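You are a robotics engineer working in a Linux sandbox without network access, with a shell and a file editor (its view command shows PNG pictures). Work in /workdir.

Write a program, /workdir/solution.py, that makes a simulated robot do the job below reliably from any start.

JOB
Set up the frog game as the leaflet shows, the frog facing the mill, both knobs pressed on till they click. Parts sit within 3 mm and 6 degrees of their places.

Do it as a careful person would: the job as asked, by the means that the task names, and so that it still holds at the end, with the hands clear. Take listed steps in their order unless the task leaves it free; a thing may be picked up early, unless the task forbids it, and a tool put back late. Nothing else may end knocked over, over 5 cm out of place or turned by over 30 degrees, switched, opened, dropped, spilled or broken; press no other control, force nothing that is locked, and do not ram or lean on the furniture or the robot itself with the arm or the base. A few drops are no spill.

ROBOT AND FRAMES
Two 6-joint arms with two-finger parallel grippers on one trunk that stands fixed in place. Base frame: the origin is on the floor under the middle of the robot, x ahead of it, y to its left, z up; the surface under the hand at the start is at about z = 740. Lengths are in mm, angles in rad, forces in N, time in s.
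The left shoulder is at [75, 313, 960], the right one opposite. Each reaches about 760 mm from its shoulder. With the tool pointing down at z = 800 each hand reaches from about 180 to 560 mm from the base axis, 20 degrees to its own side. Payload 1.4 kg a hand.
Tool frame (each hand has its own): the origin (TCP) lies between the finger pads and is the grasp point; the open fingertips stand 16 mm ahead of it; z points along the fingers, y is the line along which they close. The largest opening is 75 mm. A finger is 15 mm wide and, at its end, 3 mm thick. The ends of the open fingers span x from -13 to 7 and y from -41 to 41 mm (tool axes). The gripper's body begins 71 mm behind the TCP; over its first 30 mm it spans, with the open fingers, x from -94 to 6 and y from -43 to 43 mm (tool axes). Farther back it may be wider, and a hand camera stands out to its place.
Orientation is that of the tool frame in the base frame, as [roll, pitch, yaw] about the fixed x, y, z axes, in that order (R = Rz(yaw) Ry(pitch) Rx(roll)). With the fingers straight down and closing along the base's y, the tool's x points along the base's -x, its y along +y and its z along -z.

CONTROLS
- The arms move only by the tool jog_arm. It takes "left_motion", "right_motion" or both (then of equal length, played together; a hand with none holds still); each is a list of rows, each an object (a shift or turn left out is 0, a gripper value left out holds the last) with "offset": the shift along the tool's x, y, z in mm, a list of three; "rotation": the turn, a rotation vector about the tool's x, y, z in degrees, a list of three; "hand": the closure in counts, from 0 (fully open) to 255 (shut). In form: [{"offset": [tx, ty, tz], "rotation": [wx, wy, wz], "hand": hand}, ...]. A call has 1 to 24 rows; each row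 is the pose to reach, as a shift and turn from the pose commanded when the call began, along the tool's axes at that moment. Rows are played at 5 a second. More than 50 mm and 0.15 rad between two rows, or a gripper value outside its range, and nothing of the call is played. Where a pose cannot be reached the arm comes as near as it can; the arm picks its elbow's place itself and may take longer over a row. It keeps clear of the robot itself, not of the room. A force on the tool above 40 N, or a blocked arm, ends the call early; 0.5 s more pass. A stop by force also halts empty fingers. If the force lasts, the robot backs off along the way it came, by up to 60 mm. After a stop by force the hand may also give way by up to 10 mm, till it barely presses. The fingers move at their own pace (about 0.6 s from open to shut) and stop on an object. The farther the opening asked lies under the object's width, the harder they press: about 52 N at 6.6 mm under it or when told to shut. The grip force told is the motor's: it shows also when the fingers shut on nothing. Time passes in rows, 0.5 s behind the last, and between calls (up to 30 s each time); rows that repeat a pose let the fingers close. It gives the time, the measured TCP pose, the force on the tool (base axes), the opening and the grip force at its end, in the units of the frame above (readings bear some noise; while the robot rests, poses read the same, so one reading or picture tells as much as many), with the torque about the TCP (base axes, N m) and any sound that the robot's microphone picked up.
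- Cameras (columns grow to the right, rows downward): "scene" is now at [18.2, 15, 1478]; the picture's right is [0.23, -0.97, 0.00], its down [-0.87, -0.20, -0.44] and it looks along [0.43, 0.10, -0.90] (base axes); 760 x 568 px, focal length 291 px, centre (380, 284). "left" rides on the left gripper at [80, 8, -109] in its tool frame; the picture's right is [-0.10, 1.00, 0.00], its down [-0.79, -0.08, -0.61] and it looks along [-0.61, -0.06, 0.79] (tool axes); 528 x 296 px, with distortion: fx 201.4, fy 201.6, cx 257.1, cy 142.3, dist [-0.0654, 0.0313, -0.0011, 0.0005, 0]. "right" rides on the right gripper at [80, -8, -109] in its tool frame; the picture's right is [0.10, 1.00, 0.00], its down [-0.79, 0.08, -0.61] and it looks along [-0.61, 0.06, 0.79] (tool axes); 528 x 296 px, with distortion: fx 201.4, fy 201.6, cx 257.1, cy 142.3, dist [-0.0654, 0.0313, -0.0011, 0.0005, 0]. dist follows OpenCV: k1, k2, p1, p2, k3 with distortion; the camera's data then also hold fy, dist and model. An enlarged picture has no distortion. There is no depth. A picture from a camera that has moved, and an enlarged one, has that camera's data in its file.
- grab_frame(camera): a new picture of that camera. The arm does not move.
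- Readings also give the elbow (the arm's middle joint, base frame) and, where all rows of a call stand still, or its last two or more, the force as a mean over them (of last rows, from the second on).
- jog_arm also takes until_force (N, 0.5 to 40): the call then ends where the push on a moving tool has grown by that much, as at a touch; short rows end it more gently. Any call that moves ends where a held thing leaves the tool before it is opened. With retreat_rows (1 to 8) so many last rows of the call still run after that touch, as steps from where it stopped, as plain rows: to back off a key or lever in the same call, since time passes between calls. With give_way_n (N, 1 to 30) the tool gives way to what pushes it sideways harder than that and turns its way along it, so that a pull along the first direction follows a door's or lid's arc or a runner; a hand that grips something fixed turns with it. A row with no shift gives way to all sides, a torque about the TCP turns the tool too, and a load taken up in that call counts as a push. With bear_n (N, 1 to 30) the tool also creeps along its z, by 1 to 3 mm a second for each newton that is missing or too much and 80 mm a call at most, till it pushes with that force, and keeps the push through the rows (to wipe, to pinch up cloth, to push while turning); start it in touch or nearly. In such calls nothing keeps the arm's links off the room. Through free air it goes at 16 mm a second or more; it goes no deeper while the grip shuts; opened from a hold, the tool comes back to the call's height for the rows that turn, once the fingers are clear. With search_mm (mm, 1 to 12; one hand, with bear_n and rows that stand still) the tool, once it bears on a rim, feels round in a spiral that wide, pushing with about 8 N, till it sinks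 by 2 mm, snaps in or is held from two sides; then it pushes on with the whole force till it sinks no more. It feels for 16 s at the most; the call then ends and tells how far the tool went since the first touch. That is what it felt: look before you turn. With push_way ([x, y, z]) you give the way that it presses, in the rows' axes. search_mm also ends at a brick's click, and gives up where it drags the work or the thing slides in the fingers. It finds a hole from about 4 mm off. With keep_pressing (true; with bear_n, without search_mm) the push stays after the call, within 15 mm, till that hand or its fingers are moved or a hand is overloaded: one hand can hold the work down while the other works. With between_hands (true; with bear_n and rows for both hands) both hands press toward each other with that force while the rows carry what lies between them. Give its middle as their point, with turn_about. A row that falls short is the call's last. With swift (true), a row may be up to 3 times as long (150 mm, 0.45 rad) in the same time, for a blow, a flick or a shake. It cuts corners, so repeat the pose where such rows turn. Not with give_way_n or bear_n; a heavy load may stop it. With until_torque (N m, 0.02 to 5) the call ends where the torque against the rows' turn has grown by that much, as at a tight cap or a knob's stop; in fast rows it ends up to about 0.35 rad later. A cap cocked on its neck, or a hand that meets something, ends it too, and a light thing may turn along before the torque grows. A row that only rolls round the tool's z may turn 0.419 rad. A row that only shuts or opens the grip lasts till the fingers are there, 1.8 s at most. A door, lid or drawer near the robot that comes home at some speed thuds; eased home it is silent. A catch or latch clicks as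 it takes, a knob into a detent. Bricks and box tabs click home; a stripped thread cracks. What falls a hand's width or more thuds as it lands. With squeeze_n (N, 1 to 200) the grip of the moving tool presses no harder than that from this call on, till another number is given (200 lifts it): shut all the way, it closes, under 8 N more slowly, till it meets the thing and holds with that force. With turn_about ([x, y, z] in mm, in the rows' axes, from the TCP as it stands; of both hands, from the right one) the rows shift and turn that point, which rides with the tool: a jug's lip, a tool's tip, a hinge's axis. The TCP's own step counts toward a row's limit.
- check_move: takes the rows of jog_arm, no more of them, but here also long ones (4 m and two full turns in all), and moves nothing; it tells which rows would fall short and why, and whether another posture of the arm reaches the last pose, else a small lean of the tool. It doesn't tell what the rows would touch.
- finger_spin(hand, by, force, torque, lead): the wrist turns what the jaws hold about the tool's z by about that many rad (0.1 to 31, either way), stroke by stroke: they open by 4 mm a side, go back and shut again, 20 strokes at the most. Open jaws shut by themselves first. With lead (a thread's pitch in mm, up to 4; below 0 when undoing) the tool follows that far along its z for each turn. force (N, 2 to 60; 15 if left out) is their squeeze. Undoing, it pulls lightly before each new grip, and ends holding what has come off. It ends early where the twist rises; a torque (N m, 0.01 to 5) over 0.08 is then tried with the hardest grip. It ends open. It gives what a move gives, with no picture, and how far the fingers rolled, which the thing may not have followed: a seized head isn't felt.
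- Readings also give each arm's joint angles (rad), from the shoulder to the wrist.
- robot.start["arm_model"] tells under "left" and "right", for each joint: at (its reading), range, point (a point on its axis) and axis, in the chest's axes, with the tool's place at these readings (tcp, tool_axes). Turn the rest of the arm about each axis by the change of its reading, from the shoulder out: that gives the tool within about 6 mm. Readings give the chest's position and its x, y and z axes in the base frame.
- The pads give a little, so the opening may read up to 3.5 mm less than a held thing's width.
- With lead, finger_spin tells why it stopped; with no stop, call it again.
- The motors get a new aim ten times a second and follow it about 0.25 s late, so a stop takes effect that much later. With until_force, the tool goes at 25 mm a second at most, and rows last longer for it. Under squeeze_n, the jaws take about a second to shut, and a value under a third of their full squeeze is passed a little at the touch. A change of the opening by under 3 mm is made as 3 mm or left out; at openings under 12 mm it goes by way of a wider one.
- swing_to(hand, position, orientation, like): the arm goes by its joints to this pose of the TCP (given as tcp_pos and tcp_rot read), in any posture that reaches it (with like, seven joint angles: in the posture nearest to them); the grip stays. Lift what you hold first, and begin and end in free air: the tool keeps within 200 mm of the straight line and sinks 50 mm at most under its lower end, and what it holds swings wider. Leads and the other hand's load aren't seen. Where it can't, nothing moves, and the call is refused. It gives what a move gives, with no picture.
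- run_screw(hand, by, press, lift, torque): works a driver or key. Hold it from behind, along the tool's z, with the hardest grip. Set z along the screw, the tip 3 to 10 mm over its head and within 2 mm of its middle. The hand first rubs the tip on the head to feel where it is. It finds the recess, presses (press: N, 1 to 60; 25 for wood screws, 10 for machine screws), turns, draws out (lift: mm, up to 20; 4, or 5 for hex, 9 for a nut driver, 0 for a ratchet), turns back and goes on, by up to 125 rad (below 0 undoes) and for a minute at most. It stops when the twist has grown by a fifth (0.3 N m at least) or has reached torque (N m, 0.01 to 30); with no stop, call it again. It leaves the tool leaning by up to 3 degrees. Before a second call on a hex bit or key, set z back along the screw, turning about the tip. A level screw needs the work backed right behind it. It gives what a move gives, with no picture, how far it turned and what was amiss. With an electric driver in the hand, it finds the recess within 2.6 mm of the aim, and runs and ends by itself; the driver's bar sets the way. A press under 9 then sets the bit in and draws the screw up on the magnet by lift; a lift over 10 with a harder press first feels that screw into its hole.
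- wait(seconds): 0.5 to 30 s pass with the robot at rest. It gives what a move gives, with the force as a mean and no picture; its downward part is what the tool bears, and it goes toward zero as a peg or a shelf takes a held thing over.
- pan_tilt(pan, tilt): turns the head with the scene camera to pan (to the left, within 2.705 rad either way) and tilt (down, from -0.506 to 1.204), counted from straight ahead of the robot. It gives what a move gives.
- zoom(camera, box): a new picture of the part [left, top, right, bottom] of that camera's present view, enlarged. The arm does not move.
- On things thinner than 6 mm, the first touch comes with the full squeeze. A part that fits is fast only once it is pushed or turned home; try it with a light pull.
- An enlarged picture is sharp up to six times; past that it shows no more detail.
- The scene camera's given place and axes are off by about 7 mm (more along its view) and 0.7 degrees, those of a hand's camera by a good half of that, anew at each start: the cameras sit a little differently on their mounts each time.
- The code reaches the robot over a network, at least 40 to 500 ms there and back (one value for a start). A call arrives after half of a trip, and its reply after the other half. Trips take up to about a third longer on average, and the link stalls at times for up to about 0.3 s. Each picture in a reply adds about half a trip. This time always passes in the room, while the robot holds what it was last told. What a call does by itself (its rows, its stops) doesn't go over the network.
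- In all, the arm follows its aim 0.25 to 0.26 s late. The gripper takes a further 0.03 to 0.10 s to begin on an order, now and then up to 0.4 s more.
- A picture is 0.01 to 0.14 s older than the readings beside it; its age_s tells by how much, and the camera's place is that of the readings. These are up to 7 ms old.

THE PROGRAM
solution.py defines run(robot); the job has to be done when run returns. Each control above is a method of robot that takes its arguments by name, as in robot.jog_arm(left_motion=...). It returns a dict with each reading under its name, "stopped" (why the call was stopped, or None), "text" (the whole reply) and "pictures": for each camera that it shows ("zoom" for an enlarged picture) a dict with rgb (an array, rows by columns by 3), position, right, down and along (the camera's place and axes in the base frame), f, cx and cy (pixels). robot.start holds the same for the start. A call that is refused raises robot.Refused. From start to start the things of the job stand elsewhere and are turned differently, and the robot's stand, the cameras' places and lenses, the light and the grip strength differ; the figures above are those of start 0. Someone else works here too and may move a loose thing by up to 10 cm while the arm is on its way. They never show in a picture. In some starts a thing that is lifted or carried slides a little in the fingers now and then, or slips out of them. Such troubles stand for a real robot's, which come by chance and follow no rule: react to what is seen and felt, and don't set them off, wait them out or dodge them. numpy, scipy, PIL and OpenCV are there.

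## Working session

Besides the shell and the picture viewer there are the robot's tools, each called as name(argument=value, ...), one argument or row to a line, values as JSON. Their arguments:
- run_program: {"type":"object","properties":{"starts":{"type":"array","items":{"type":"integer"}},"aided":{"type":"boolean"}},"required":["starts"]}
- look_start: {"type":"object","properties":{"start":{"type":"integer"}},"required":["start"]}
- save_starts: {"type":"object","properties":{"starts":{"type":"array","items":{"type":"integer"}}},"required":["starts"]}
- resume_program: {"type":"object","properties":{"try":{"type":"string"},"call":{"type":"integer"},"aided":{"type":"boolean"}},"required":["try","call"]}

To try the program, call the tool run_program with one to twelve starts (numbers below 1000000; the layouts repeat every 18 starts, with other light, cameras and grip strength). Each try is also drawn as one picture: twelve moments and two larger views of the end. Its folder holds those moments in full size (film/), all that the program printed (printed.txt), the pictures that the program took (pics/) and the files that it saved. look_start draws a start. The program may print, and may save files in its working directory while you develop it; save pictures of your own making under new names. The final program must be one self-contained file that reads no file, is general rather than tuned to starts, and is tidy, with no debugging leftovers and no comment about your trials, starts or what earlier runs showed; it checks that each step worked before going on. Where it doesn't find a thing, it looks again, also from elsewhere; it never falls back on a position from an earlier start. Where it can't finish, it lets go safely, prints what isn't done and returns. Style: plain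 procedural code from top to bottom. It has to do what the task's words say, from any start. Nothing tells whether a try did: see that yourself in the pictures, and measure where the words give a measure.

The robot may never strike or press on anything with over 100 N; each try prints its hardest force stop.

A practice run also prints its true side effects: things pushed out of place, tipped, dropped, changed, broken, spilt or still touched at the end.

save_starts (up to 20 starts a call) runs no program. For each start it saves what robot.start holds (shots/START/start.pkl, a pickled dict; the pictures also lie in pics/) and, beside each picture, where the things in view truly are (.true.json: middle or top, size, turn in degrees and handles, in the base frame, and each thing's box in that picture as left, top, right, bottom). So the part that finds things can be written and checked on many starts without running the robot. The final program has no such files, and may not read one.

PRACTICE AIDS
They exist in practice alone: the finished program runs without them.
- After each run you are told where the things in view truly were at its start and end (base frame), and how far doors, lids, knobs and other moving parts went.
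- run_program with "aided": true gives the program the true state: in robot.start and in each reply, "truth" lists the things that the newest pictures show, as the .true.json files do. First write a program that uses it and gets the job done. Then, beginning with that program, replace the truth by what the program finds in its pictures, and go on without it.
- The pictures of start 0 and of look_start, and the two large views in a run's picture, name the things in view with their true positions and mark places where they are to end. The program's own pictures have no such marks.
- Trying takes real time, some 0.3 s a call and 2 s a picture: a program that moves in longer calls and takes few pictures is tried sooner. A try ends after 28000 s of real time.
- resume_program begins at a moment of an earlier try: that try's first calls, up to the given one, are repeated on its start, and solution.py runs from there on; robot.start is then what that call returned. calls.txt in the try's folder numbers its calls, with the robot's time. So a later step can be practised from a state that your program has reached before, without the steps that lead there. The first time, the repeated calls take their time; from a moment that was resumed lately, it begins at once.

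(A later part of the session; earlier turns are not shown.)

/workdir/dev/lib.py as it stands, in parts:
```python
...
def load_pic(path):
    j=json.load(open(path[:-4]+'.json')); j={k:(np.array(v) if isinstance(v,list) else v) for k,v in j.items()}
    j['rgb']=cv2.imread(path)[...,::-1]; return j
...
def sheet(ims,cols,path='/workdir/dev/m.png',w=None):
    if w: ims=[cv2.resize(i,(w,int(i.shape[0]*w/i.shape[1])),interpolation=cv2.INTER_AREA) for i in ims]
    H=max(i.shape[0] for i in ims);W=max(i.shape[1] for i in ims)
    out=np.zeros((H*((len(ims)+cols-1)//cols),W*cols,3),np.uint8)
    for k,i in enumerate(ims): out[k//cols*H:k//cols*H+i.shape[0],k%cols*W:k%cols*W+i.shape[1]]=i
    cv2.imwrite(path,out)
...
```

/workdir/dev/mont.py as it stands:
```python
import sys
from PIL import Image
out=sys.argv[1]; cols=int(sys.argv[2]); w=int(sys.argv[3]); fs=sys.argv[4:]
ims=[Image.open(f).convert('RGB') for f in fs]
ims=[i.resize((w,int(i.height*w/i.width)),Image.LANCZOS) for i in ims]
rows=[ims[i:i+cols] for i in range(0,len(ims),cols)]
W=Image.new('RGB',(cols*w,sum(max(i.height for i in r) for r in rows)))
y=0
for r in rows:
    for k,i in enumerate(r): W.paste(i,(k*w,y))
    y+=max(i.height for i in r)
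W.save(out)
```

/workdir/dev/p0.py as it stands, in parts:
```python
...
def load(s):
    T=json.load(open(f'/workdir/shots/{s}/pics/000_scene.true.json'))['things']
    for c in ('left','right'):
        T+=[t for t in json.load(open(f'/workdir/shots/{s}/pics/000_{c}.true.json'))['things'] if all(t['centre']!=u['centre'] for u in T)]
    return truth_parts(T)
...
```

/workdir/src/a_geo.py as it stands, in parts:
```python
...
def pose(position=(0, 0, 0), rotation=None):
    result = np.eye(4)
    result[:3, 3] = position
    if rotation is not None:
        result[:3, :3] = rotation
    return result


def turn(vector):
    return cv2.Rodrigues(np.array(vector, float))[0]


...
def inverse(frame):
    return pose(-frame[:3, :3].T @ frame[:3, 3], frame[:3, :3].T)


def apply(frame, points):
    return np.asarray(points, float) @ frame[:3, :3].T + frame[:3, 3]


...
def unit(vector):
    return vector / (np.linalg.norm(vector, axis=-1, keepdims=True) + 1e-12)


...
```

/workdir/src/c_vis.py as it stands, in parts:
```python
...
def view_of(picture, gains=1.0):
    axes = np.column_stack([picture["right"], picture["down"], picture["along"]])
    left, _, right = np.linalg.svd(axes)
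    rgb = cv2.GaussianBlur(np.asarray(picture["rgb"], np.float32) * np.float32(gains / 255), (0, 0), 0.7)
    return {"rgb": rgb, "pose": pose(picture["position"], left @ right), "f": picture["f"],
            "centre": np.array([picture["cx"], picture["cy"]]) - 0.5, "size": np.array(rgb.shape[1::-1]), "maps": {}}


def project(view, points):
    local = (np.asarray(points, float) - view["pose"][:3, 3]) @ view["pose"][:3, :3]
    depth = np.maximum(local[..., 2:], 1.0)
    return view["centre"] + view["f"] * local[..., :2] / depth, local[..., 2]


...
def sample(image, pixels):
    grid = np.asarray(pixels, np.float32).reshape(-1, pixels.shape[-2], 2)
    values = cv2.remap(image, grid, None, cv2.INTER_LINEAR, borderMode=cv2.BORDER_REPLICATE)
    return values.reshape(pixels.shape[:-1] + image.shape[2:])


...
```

View /workdir/dev/m.png

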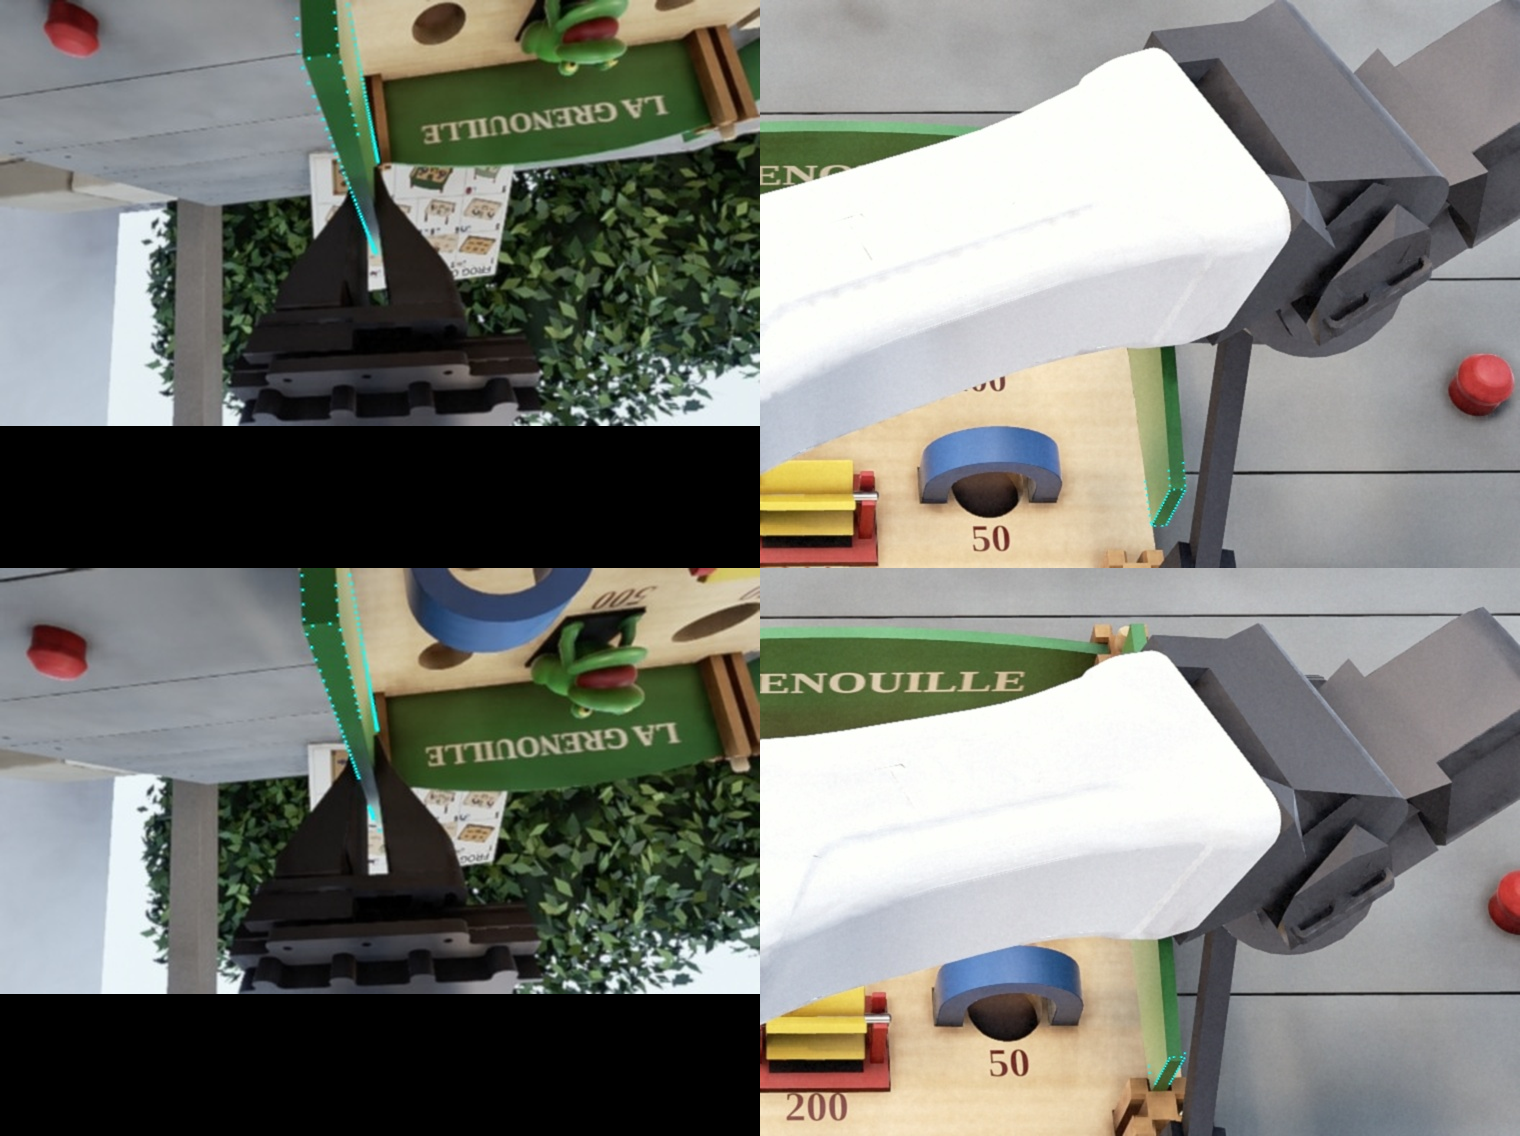

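```bash
cd /workdir; for s in 0 3 5; do grep CHECK runs/014_start$s/log.txt | sed -n '1p;2p;10p;$p'; done; cd runs/014_start5; ls | grep knob | tr '\n' ' '; python /workdir/dev/mont.py /workdir/dev/m.png 2 760 fit_594_right_knob.jpg fit_594_scene_knob.jpg fit_632_left_knob.jpg fit_632_scene_knob.jpg fit_620_left_knob.jpg fit_650_scene_knob.jpg
```

```text
52 CHECKPOINT 67.60 83.93 11.26
88 CHECKPOINT 121.50 161.09 13.37
465 CHECKPOINT 604.80 1105.90 48.72
908 CHECKPOINT 1111.90 2174.16 84.29
53 CHECKPOINT 61.50 81.75 11.68
108 CHECKPOINT 136.30 184.18 15.38
449 CHECKPOINT 542.00 974.01 49.20
846 CHECKPOINT 950.10 1882.57 78.27
54 CHECKPOINT 65.20 85.93 12.92
89 CHECKPOINT 114.20 156.61 15.05
375 CHECKPOINT 463.30 835.42 44.55
705 CHECKPOINT 810.60 1644.75 74.50
fit_573_scene_knob.jpg fit_576_right_knob.jpg fit_582_right_knob.jpg fit_586_right_knob.jpg fit_586_scene_knob.jpg fit_594_right_knob.jpg fit_594_scene_knob.jpg fit_606_right_knob.jpg fit_606_scene_knob.jpg fit_612_scene_knob.jpg fit_617_scene_knob.jpg fit_620_left_knob.jpg fit_625_left_knob.jpg fit_629_left_knob.jpg fit_629_scene_knob.jpg fit_632_left_knob.jpg fit_632_scene_knob.jpg fit_644_left_knob.jpg fit_644_scene_knob.jpg fit_650_scene_knob.jpg fit_654_scene_knob.jpg fit_656_left_knob.jpg fit_662_left_knob.jpg fit_666_left_knob.jpg fit_666_scene_knob.jpg fit_674_left_knob.jpg fit_674_scene_knob.jpg fit_682_left_knob.jpg fit_682_scene_knob.jpg fit_688_left_knob.jpg fit_688_scene_knob.jpg fit_699_left_knob.jpg fit_699_scene_knob.jpg fit_705_scene_knob.jpg 
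```

View /workdir/dev/m.png

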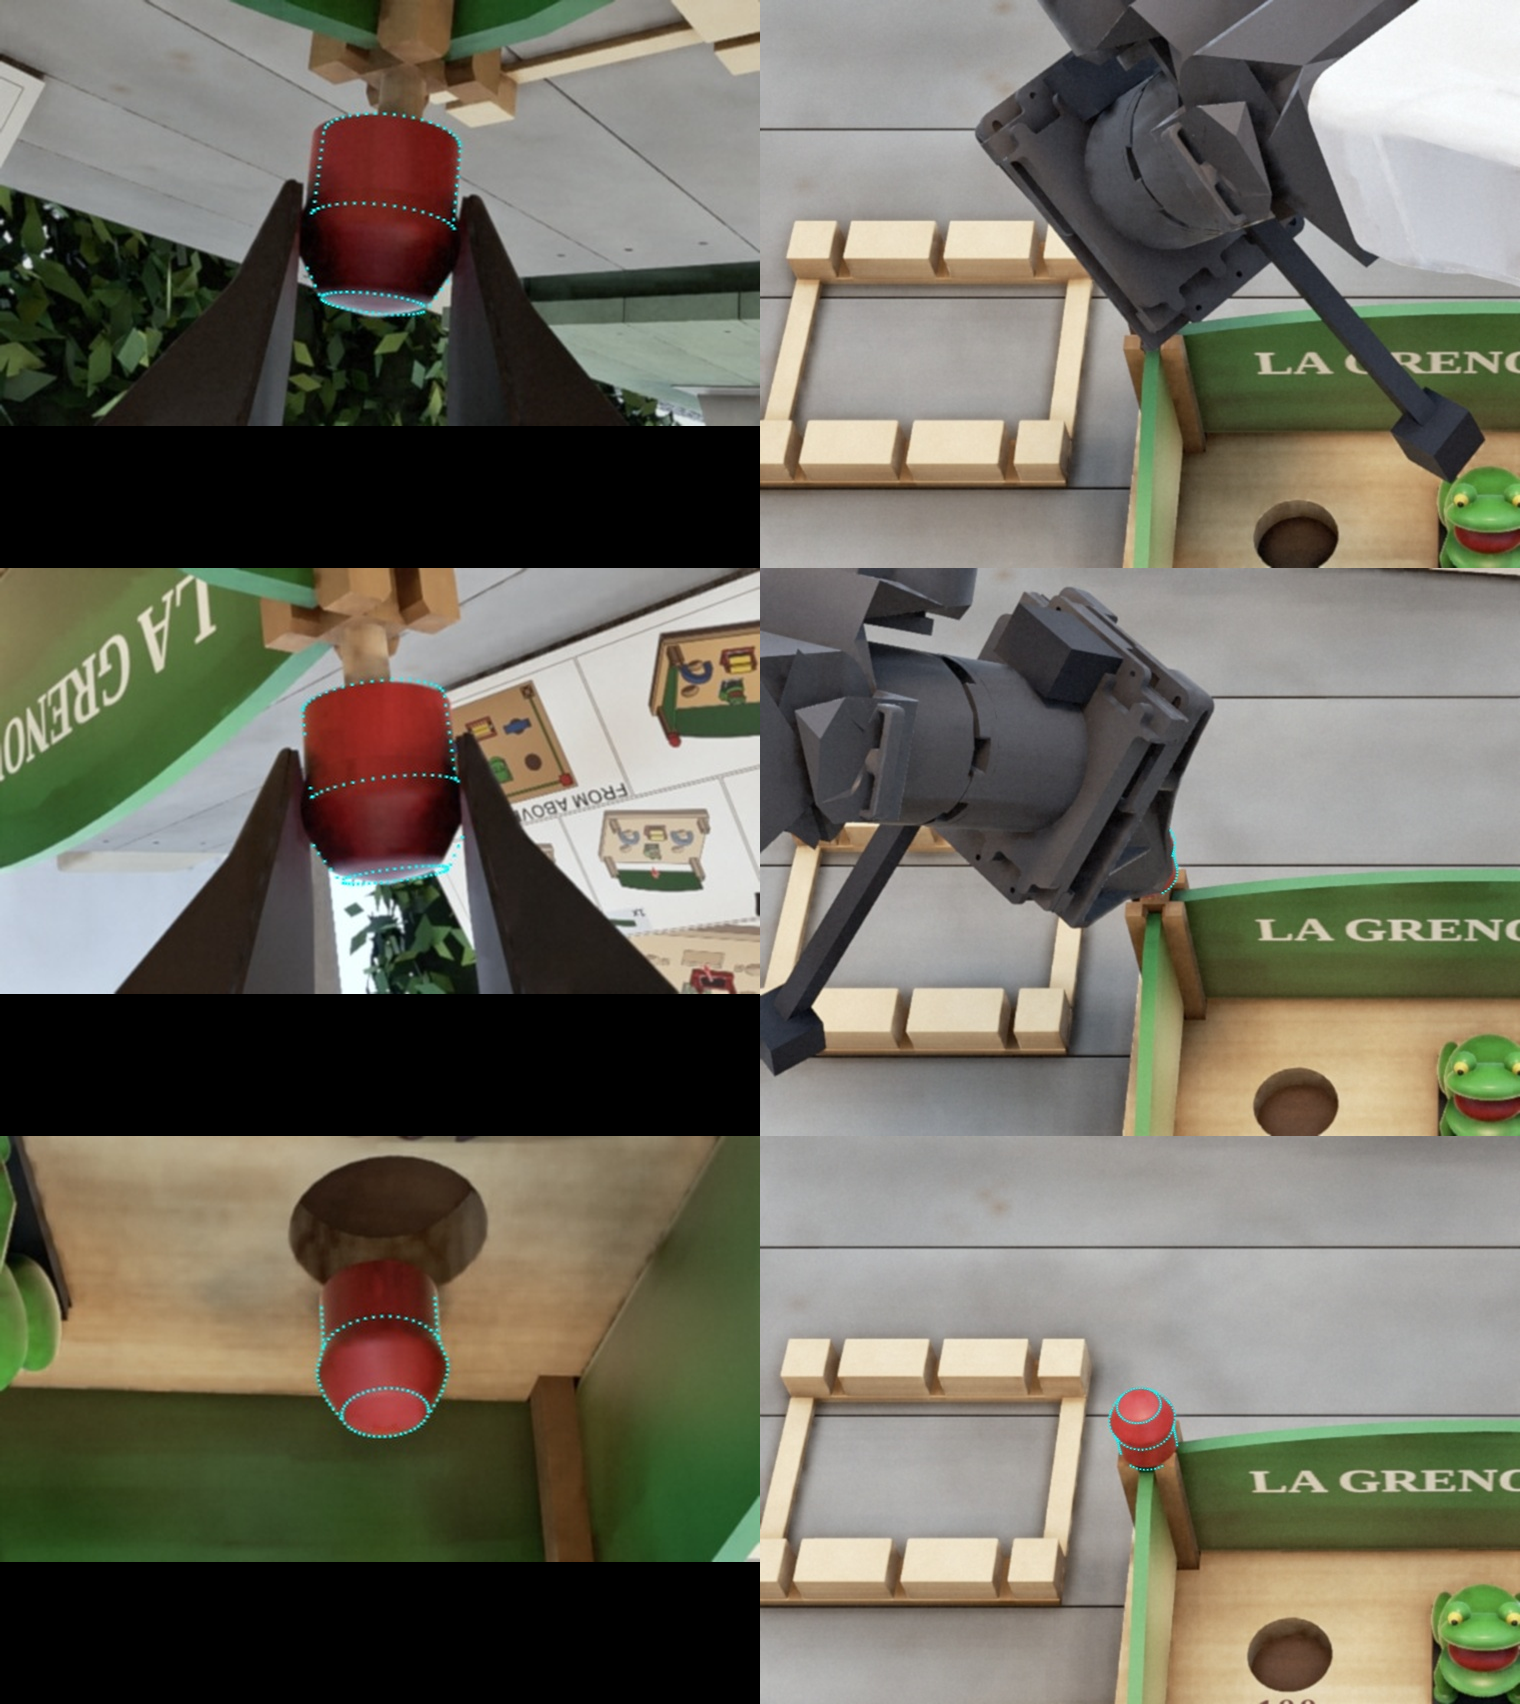

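```bash
cd /workdir; ls runs/014_start5 | grep -v -E "^(fit|state)_"; ls runs/014_start5/pics | sed -n '1,8p'; ls runs/014_start5/pics | wc -l; ls runs/014_start5/pics | tail -60 | tr '\n' ' '; tail -5 runs/014_start5/calls.txt | cut -c1-200; python - <<'E'
import json,glob
f=sorted(glob.glob('/workdir/shots/5/pics/*scene.true.json')+glob.glob('/workdir/shots/5/*scene.true.json'))
print(f)
j=json.load(open(f[0]))
for t in (j if isinstance(j,list) else j.get('things',j)): print(t)
E
df -h /workdir | tail -1; du -sh runs
```

```text
calls.txt
film
film.png
log.txt
pics
printed.txt
solution.py
000_left.json
000_left.png
000_right.json
000_right.png
000_scene.json
000_scene.png
007_scene.json
007_scene.png
620
695_zoom.json 695_zoom.png 696_zoom.json 696_zoom.png 701_zoom.json 701_zoom.png 702_zoom.json 702_zoom.png 703_zoom.json 703_zoom.png 704_zoom.json 704_zoom.png 705_zoom.json 705_zoom.png 706_zoom.json 706_zoom.png 708_zoom.json 708_zoom.png 714_zoom.json 714_zoom.png 716_zoom.json 716_zoom.png 717_zoom.json 717_zoom.png 718_zoom.json 718_zoom.png 726_zoom.json 726_zoom.png 727_zoom.json 727_zoom.png 734_zoom.json 734_zoom.png 735_zoom.json 735_zoom.png 740_zoom.json 740_zoom.png 741_zoom.json 741_zoom.png 751_zoom.json 751_zoom.png 752_zoom.json 752_zoom.png 757_zoom.json 757_zoom.png 758_zoom.json 758_zoom.png 759_zoom.json 759_zoom.png 760_zoom.json 760_zoom.png 761_zoom.json 761_zoom.png 762_zoom.json 762_zoom.png 763_zoom.json 763_zoom.png 766_zoom.json 766_zoom.png 772_zoom.json 772_zoom.png 715 819.8 s jog_arm
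716 821.0 s jog_arm
717 822.6 s jog_arm
718 822.7 s zoom
719 825.7 s jog_arm
['/workdir/shots/5/pics/000_scene.true.json']
{'name': 'tall post', 'centre': [681.0, 415.0, 794.0], 'size': [24.0, 24.0, 109.0], 'yaw': -108.0, 'tilt': 0, 'foot_top_z': [740.0, 849.0], 'box': [201, 156, 229, 188]}
{'name': 'short post', 'centre': [497.0, 376.0, 769.0], 'size': [24.0, 24.0, 58.0], 'yaw': -115.0, 'tilt': 0, 'foot_top_z': [740.0, 798.0], 'box': [214, 219, 236, 240]}
{'name': 'tall post', 'centre': [678.0, 361.0, 794.0], 'size': [24.0, 24.0, 109.0], 'yaw': -113.0, 'tilt': 0, 'foot_top_z': [740.0, 849.0], 'box': [220, 155, 243, 187]}
{'name': 'short post', 'centre': [330.0, 342.0, 769.0], 'size': [24.0, 24.0, 58.0], 'yaw': -121.0, 'tilt': 0, 'foot_top_z': [740.0, 798.0], 'box': [219, 276, 243, 296]}
{'name': 'back panel', 'centre': [540.0, 310.0, 792.0], 'size': [270.0, 6.0, 94.0], 'yaw': 0.0, 'tilt': 0, 'foot_top_z': [745.0, 839.0], 'box': [237, 163, 259, 262]}
{'name': 'side panel', 'centre': [540.0, 260.0, 784.0], 'size': [190.0, 6.0, 78.0], 'yaw': 0.0, 'tilt': 0, 'foot_top_z': [745.0, 823.0], 'box': [263, 173, 275, 248]}
{'name': 'side panel', 'centre': [540.0, 210.0, 784.0], 'size': [190.0, 6.0, 78.0], 'yaw': 0.0, 'tilt': 0, 'foot_top_z': [745.0, 823.0], 'box': [282, 172, 292, 246]}
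{'name': 'cast frog', 'centre': [673.0, -249.0, 773.0], 'size': [46.0, 62.0, 67.0], 'yaw': -85.0, 'tilt': 0, 'foot_top_z': [740.0, 807.0], 'box': [433, 156, 452, 178]}
{'name': 'mill frame', 'centre': [562.0, -241.0, 763.0], 'size': [64.0, 44.0, 46.0], 'yaw': -83.0, 'tilt': 0, 'foot_top_z': [740.0, 786.0], 'box': [433, 188, 460, 210]}
{'name': 'paddle wheel', 'centre': [453.0, -271.0, 753.0], 'size': [66.0, 27.0, 27.0], 'yaw': -57.0, 'tilt': 0, 'foot_top_z': [740.0, 767.0], 'box': [454, 221, 473, 240]}
{'name': 'bridge', 'centre': [597.0, -348.0, 767.0], 'size': [64.0, 18.0, 54.0], 'yaw': -103.0, 'tilt': 0, 'foot_top_z': [740.0, 794.0], 'box': [468, 175, 493, 193]}
{'name': 'bridge', 'centre': [503.0, -427.0, 767.0], 'size': [64.0, 18.0, 54.0], 'yaw': -116.0, 'tilt': 0, 'foot_top_z': [740.0, 794.0], 'box': [501, 199, 529, 220]}
{'name': 'post knob', 'centre': [460.0, -348.0, 754.0], 'size': [27.0, 27.0, 29.0], 'yaw': -98.0, 'tilt': 0, 'foot_top_z': [740.0, 769.0], 'box': [484, 221, 496, 233]}
{'name': 'post knob', 'centre': [332.0, -378.0, 754.0], 'size': [27.0, 27.0, 29.0], 'yaw': -57.0, 'tilt': 0, 'foot_top_z': [740.0, 769.0], 'box': [506, 262, 518, 273]}
/dev/vda        252G  2.7G   79G   4% /
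1.3G	runs
```

```bash
cd /workdir/runs/014_start5; python - <<'E'
import json,glob,os
calls=[l.split() for l in open('calls.txt')]
zooms=[int(c[0]) for c in calls if c[-1]=='zoom']
pics=sorted(glob.glob('pics/*_zoom.png'))
print(len(zooms),len(pics))
m=dict(zip(zooms,pics))
for k in (573,576,582,585,586,593,594,612,617,620,625,628,631,643,650,654,656,662,705): print(k,m.get(k))
print(open(pics[-1][:-4]+'.json').read()[:600])
E
```

```text
306 306
573 pics/622_zoom.png
576 pics/625_zoom.png
582 pics/631_zoom.png
585 pics/635_zoom.png
586 pics/636_zoom.png
593 pics/643_zoom.png
594 pics/644_zoom.png
612 pics/663_zoom.png
617 pics/668_zoom.png
620 pics/671_zoom.png
625 pics/676_zoom.png
628 pics/679_zoom.png
631 pics/682_zoom.png
643 pics/695_zoom.png
650 pics/702_zoom.png
654 pics/706_zoom.png
656 pics/708_zoom.png
662 pics/714_zoom.png
705 pics/758_zoom.png
{"position": [298.0, -167.2, 961.5], "right": [-0.0566, 0.9984, 0.0061], "down": [0.6633, 0.033, 0.7477], "along": [0.7462, 0.0464, -0.6641], "f": 196.2, "cx": 258.5, "cy": 141.7, "age_s": 0.044}
```

```bash
cd /workdir/runs/014_start5/pics; python /workdir/dev/mont.py /workdir/dev/m.png 2 760 643_zoom.png 682_zoom.png 695_zoom.png 671_zoom.png 625_zoom.png 708_zoom.png; python -c "
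from PIL import Image
import json
for k in (643,682,695,671,625,708): print(Image.open('%d_zoom.png'%k).size, json.load(open('%d_zoom.json'%k)))"
```

```text
(528, 296) {'position': [387.5, 8.9, 928.2], 'right': [-0.7695, 0.6374, -0.0388], 'down': [0.1265, 0.2117, 0.9691], 'along': [0.6259, 0.7408, -0.2436], 'f': 619.0, 'cx': 267.7, 'cy': 194.1, 'age_s': 0.029}
(528, 296) {'position': [389.7, 241.7, 913.5], 'right': [0.7832, 0.6141, 0.0974], 'down': [0.0251, -0.1877, 0.9819], 'along': [0.6212, -0.7665, -0.1624], 'f': 619.8, 'cx': 269.1, 'cy': 189.5, 'age_s': 0.023}
(528, 296) {'position': [388.4, 241.2, 899.9], 'right': [0.7859, 0.6117, 0.0915], 'down': [0.0326, -0.1887, 0.9815], 'along': [0.6176, -0.7683, -0.1682], 'f': 619.8, 'cx': 265.9, 'cy': 189.5, 'age_s': 0.047}
(528, 296) {'position': [275.9, 53.9, 903.2], 'right': [-0.084, 0.9937, 0.0737], 'down': [0.2897, -0.0465, 0.956], 'along': [0.9534, 0.1016, -0.284], 'f': 642.8, 'cx': 266.2, 'cy': 389.7, 'age_s': 0.046}
(528, 296) {'position': [294.2, -345.4, 867.3], 'right': [-0.0191, 0.9998, -0.0103], 'down': [0.2622, 0.0148, 0.9649], 'along': [0.9648, 0.0157, -0.2625], 'f': 642.8, 'cx': 261.2, 'cy': 389.7, 'age_s': 0.043}
(528, 296) {'position': [359.6, 145.0, 1048.6], 'right': [0.163, 0.9866, 0.0083], 'down': [0.6321, -0.1109, 0.7669], 'along': [0.7575, -0.1197, -0.6417], 'f': 692.3, 'cx': 267.9, 'cy': 365.7, 'age_s': 0.019}
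```

View /workdir/dev/m.png

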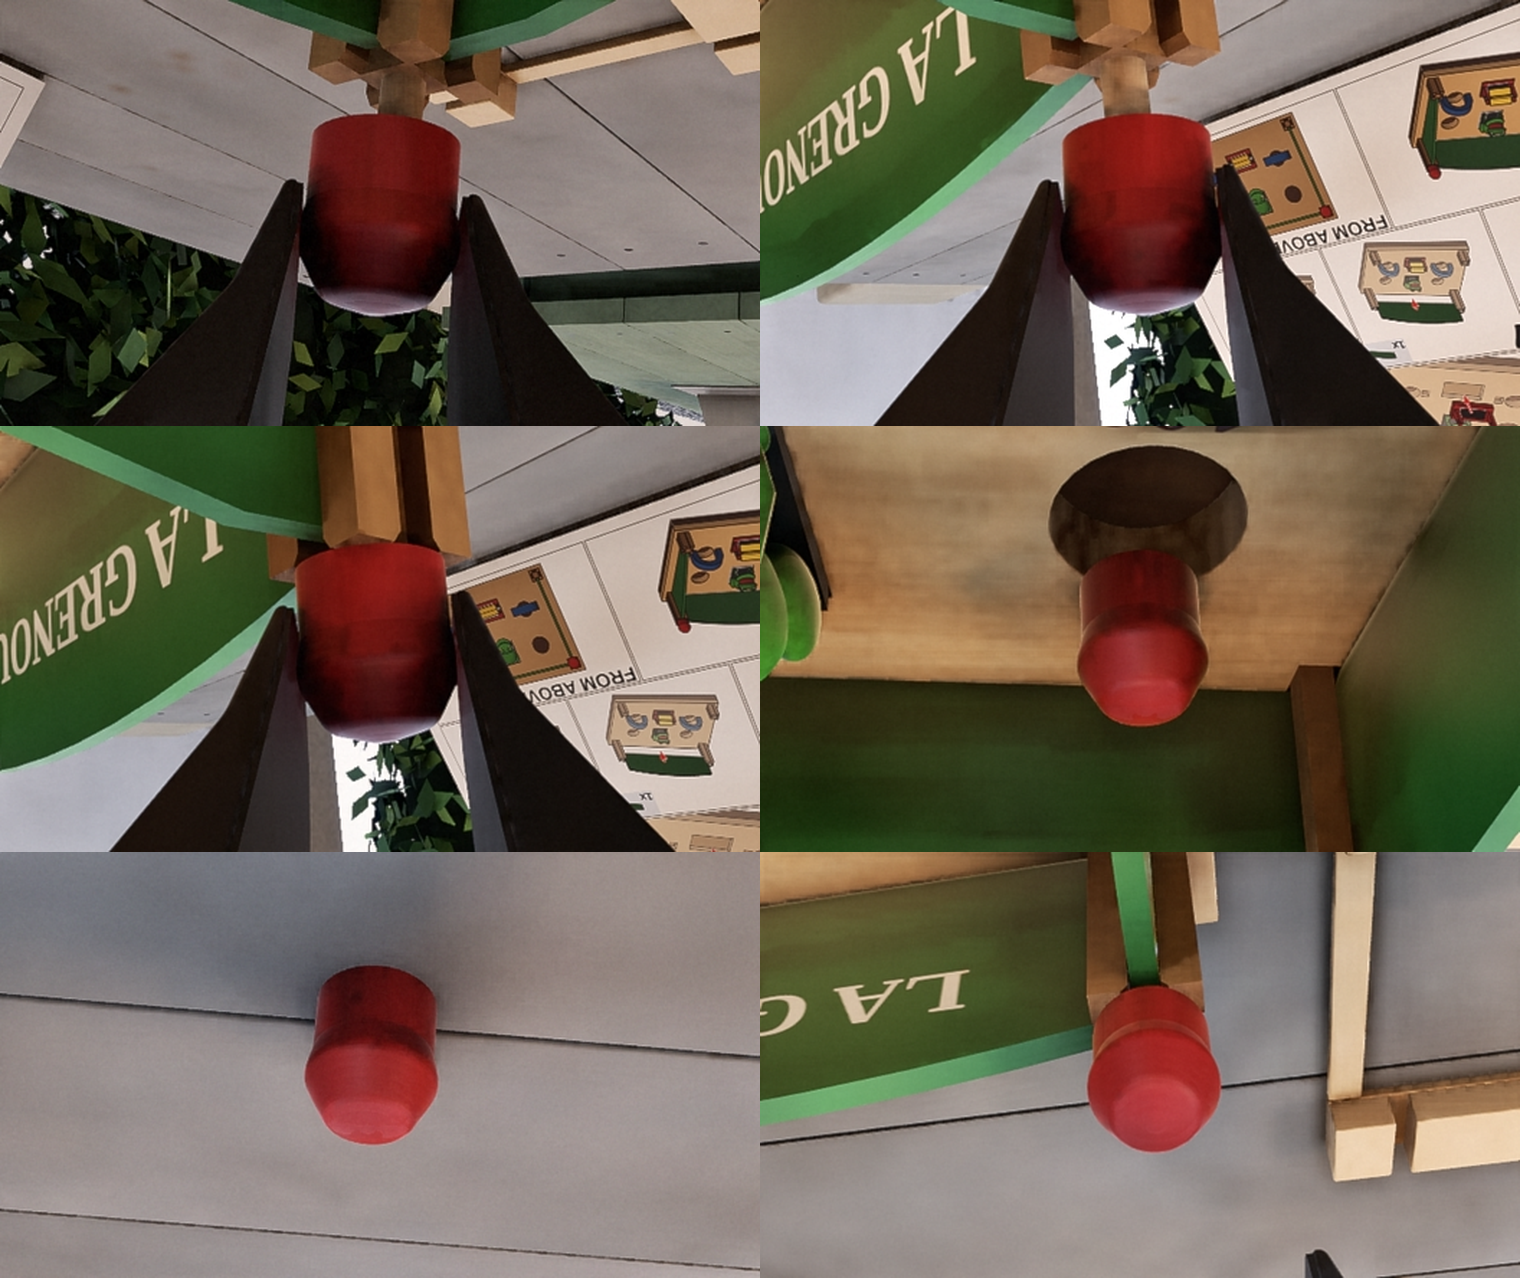

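```bash
cd /workdir; cat > dev/kn.py <<'E'
exec(open('/workdir/dev/lib.py').read())
from scipy.optimize import least_squares
D='/workdir/runs/014_start5/pics/%d_zoom.png'
data=[]
for k,dist,excl in ((625,165,None),(671,150,None),(643,112,(120,185)),(682,112,(112,185)),(708,200,None)):
    p=load_pic(D%k); v=view_of(p)
    r,g,b=np.moveaxis(v['rgb'],2,0)
    red=(r-np.maximum(g,b))/(r+0.04)
    m=((red>0.42)&(np.abs(g-b)/(r+.04)<0.22)).astype(np.uint8)
    n,lab,st,_=cv2.connectedComponentsWithStats(m); i=1+st[1:,4].argmax(); m=(lab==i).astype(np.uint8)
    c=max(cv2.findContours(m,cv2.RETR_EXTERNAL,cv2.CHAIN_APPROX_NONE)[0],key=len)[:,0].astype(float)
    mid=c.mean(0); nn=np.roll(c,-4,0)-np.roll(c,4,0); nn=unit(nn[:,::-1]*[1,-1]); nn*=np.sign(np.sum(nn*(c-mid),1))[:,None]
    st_=np.arange(-4,4.01,.25); col=sample(v['rgb'],c[:,None]+st_[:,None]*nn[:,None]); gr=np.linalg.norm(np.gradient(col,axis=1),axis=2)
    c=c+st_[gr.argmax(1)][:,None]*nn; ok=gr.max(1)>0.008
    if excl: ok&=~((c[:,1]>excl[0])&(c[:,1]<excl[1]))
    if excl: ok&=c[:,1]<205
    c=c[ok]
    rays=unit(np.c_[(c-v['centre'])/v['f'],np.ones(len(c))]@v['pose'][:3,:3].T)
    mr=unit(np.r_[(mid-v['centre'])/v['f'],1]@v['pose'][:3,:3].T)
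    data.append((v,c,rays,v['pose'][:3,3]+mr*dist-15*Z))
def prof(q): return np.array([(q[0],0),(q[1],q[2]),(13.5,q[3]),(q[4],q[5]),(q[6],q[7]),(0.01,29)])
def circles(q):
    P=prof(q); return np.vstack([np.linspace(a,b,12) for a,b in zip(P,P[1:])])
def res(x):
    C=circles(x[:8]); out=[]
    for j,(v,c,rays,p0) in enumerate(data):
        t=x[8+5*j:13+5*j]; F=pose(p0+t[:3],turn((t[3],t[4],0))); e=apply(inverse(F),v['pose'][:3,3]); d=rays@F[:3,:3]
        ang=np.arange(72)*np.pi/36
        pts=np.stack([C[:,0,None]*np.cos(ang),C[:,0,None]*np.sin(ang),C[:,1,None]+0*ang],-1).reshape(-1,3)
        px=project(v,apply(F,pts))[0]
        # union of frustum hulls
        dd=np.full(len(c),-1e9); P=prof(x[:8])
        for a,b in zip(P,P[1:]):
            q=np.vstack([np.c_[r*np.cos(ang),r*np.sin(ang),z+0*ang] for r,z in (a,b)])
            H=ConvexHull(project(v,apply(F,q))[0]).equations
            dd=np.maximum(dd,-(c@H[:,:2].T+H[:,2]).max(1))
        out+= [dd, t[3:]/0.04]
    return np.concatenate(out)
x0=np.r_[12.5,12.5,13,19.5,9,27.5,6,28.6,np.zeros(5*len(data))]
s=least_squares(res,x0,loss='cauchy',f_scale=.5,diff_step=None,x_scale=np.r_[np.ones(8),np.tile([1,1,1,.02,.02],len(data))])
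print(prof(s.x[:8]),np.median(np.abs(s.fun)),s.x[8:].reshape(-1,5))
E
python dev/kn.py
```

```text
[[ 0.    0.  ]
 [ 9.19  8.36]
 [13.5  17.31]
 [ 5.56 21.13]
 [ 8.87 27.16]
 [ 0.01 29.  ]] 2.749087384875068 [[-3.48 -1.19  0.5  -0.06 -0.  ]
 [ 4.82  0.84 -5.06  0.   -0.  ]
 [ 3.09  0.46 -3.55 -0.02  0.01]
 [ 2.35 -1.45 -2.75  0.04 -0.03]
 [ 4.41 -0.61 -1.46 -0.01 -0.07]]
```

```bash
cd /workdir; python - <<'E'
s=open('dev/kn.py').read()
s=s[:s.index('s=least_squares')]+'''
s=least_squares(lambda t:res(np.r_[x0[:8],t]),x0[8:],loss='soft_l1',x_scale=np.tile([1,1,1,.02,.02],len(data)))
x0[8:]=s.x; print(np.median(np.abs(s.fun)),s.x.reshape(-1,5))
q0=x0[:8].copy()
s=least_squares(lambda x:np.r_[res(x),(x[:8]-q0)/1.5],x0,loss='soft_l1',f_scale=.4,x_scale=np.r_[np.ones(8),np.tile([1,1,1,.02,.02],len(data))])
print(prof(s.x[:8]),np.median(np.abs(s.fun)),s.x[8:].reshape(-1,5))
ims=[]
for j,(v,c,rays,p0) in enumerate(data):
    t=s.x[8+5*j:13+5*j]; F=pose(p0+t[:3],turn((t[3],t[4],0)))
    im=cv2.resize((np.clip(v['rgb'],0,1)**.7*255).astype(np.uint8)[...,::-1],None,fx=3,fy=3,interpolation=cv2.INTER_CUBIC)
    for u in c[::2]: cv2.circle(im,tuple(((u+.5)*3-.5).astype(int)),1,(0,255,0),-1)
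    ang=np.arange(60)*np.pi/30
    for r,z in prof(s.x[:8]):
        for u in project(v,apply(F,np.c_[r*np.cos(ang),r*np.sin(ang),z+0*ang]))[0]: cv2.circle(im,tuple(((u+.5)*3-.5).astype(int)),1,(255,255,0),-1)
    ims.append(cv2.getRectSubPix(im,(380,480),tuple(c.mean(0)*3)))
sheet(ims,5)
'''
open('dev/kn.py','w').write(s)
E
python dev/kn.py
```

```text
0.8048274672787272 [[ 34.07   0.99 -22.18   0.06   0.09]
 [ 38.29   7.1  -27.38   0.08   0.18]
 [ -3.41  -0.79   7.09  -0.07   0.27]
 [ -2.85  -1.38   6.41   0.09   0.11]
 [  9.83  -1.7  -10.45  -0.03  -0.02]]
[[12.03  0.  ]
 [12.51 15.12]
 [13.5  19.52]
 [ 9.11 27.19]
 [ 6.09 28.71]
 [ 0.01 29.  ]] 0.60723226240993 [[ 32.62   1.01 -21.08   0.06   0.07]
 [ 41.83   6.77 -30.     0.03   0.2 ]
 [ -3.8   -1.61   7.27  -0.07   0.27]
 [ -3.12  -0.6    6.6    0.09   0.11]
 [  8.91  -1.57  -9.98  -0.02   0.01]]
```

View /workdir/dev/m.png

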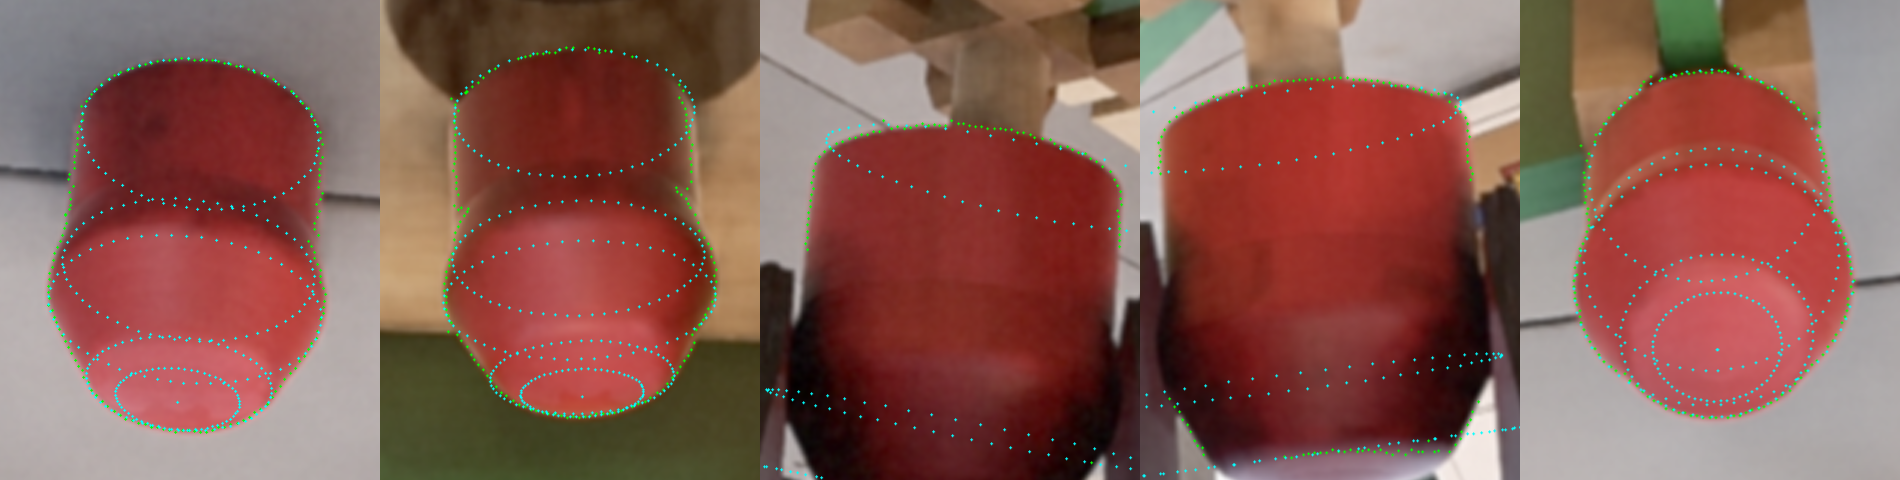

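```bash
cd /workdir; sed -i 's/((625,165,None),(671,150,None),(643,112,(120,185)),(682,112,(112,185)),(708,200,None))/((625,204,None),(671,200,None),(708,214,None))/; s/t\[3:\]\/0.04/t[3:]\/0.02/; s/(x\[:8\]-q0)\/1.5/(x[:8]-q0)\/4/' dev/kn.py; python dev/kn.py
```

```text
0.4494061896806656 [[ 3.91  0.71  1.15  0.06 -0.02]
 [ 8.82  1.69 -2.6   0.02  0.  ]
 [ 2.71 -0.72  0.4  -0.03 -0.01]]
[[12.33  0.  ]
 [11.73  9.48]
 [13.5  18.37]
 [ 9.38 26.24]
 [ 5.89 28.52]
 [ 0.01 29.  ]] 0.32628889159161645 [[ 0.47  0.67  4.05  0.06 -0.02]
 [ 5.22  1.19  0.45  0.02  0.01]
 [ 1.21 -0.53  2.87 -0.03  0.  ]]
```

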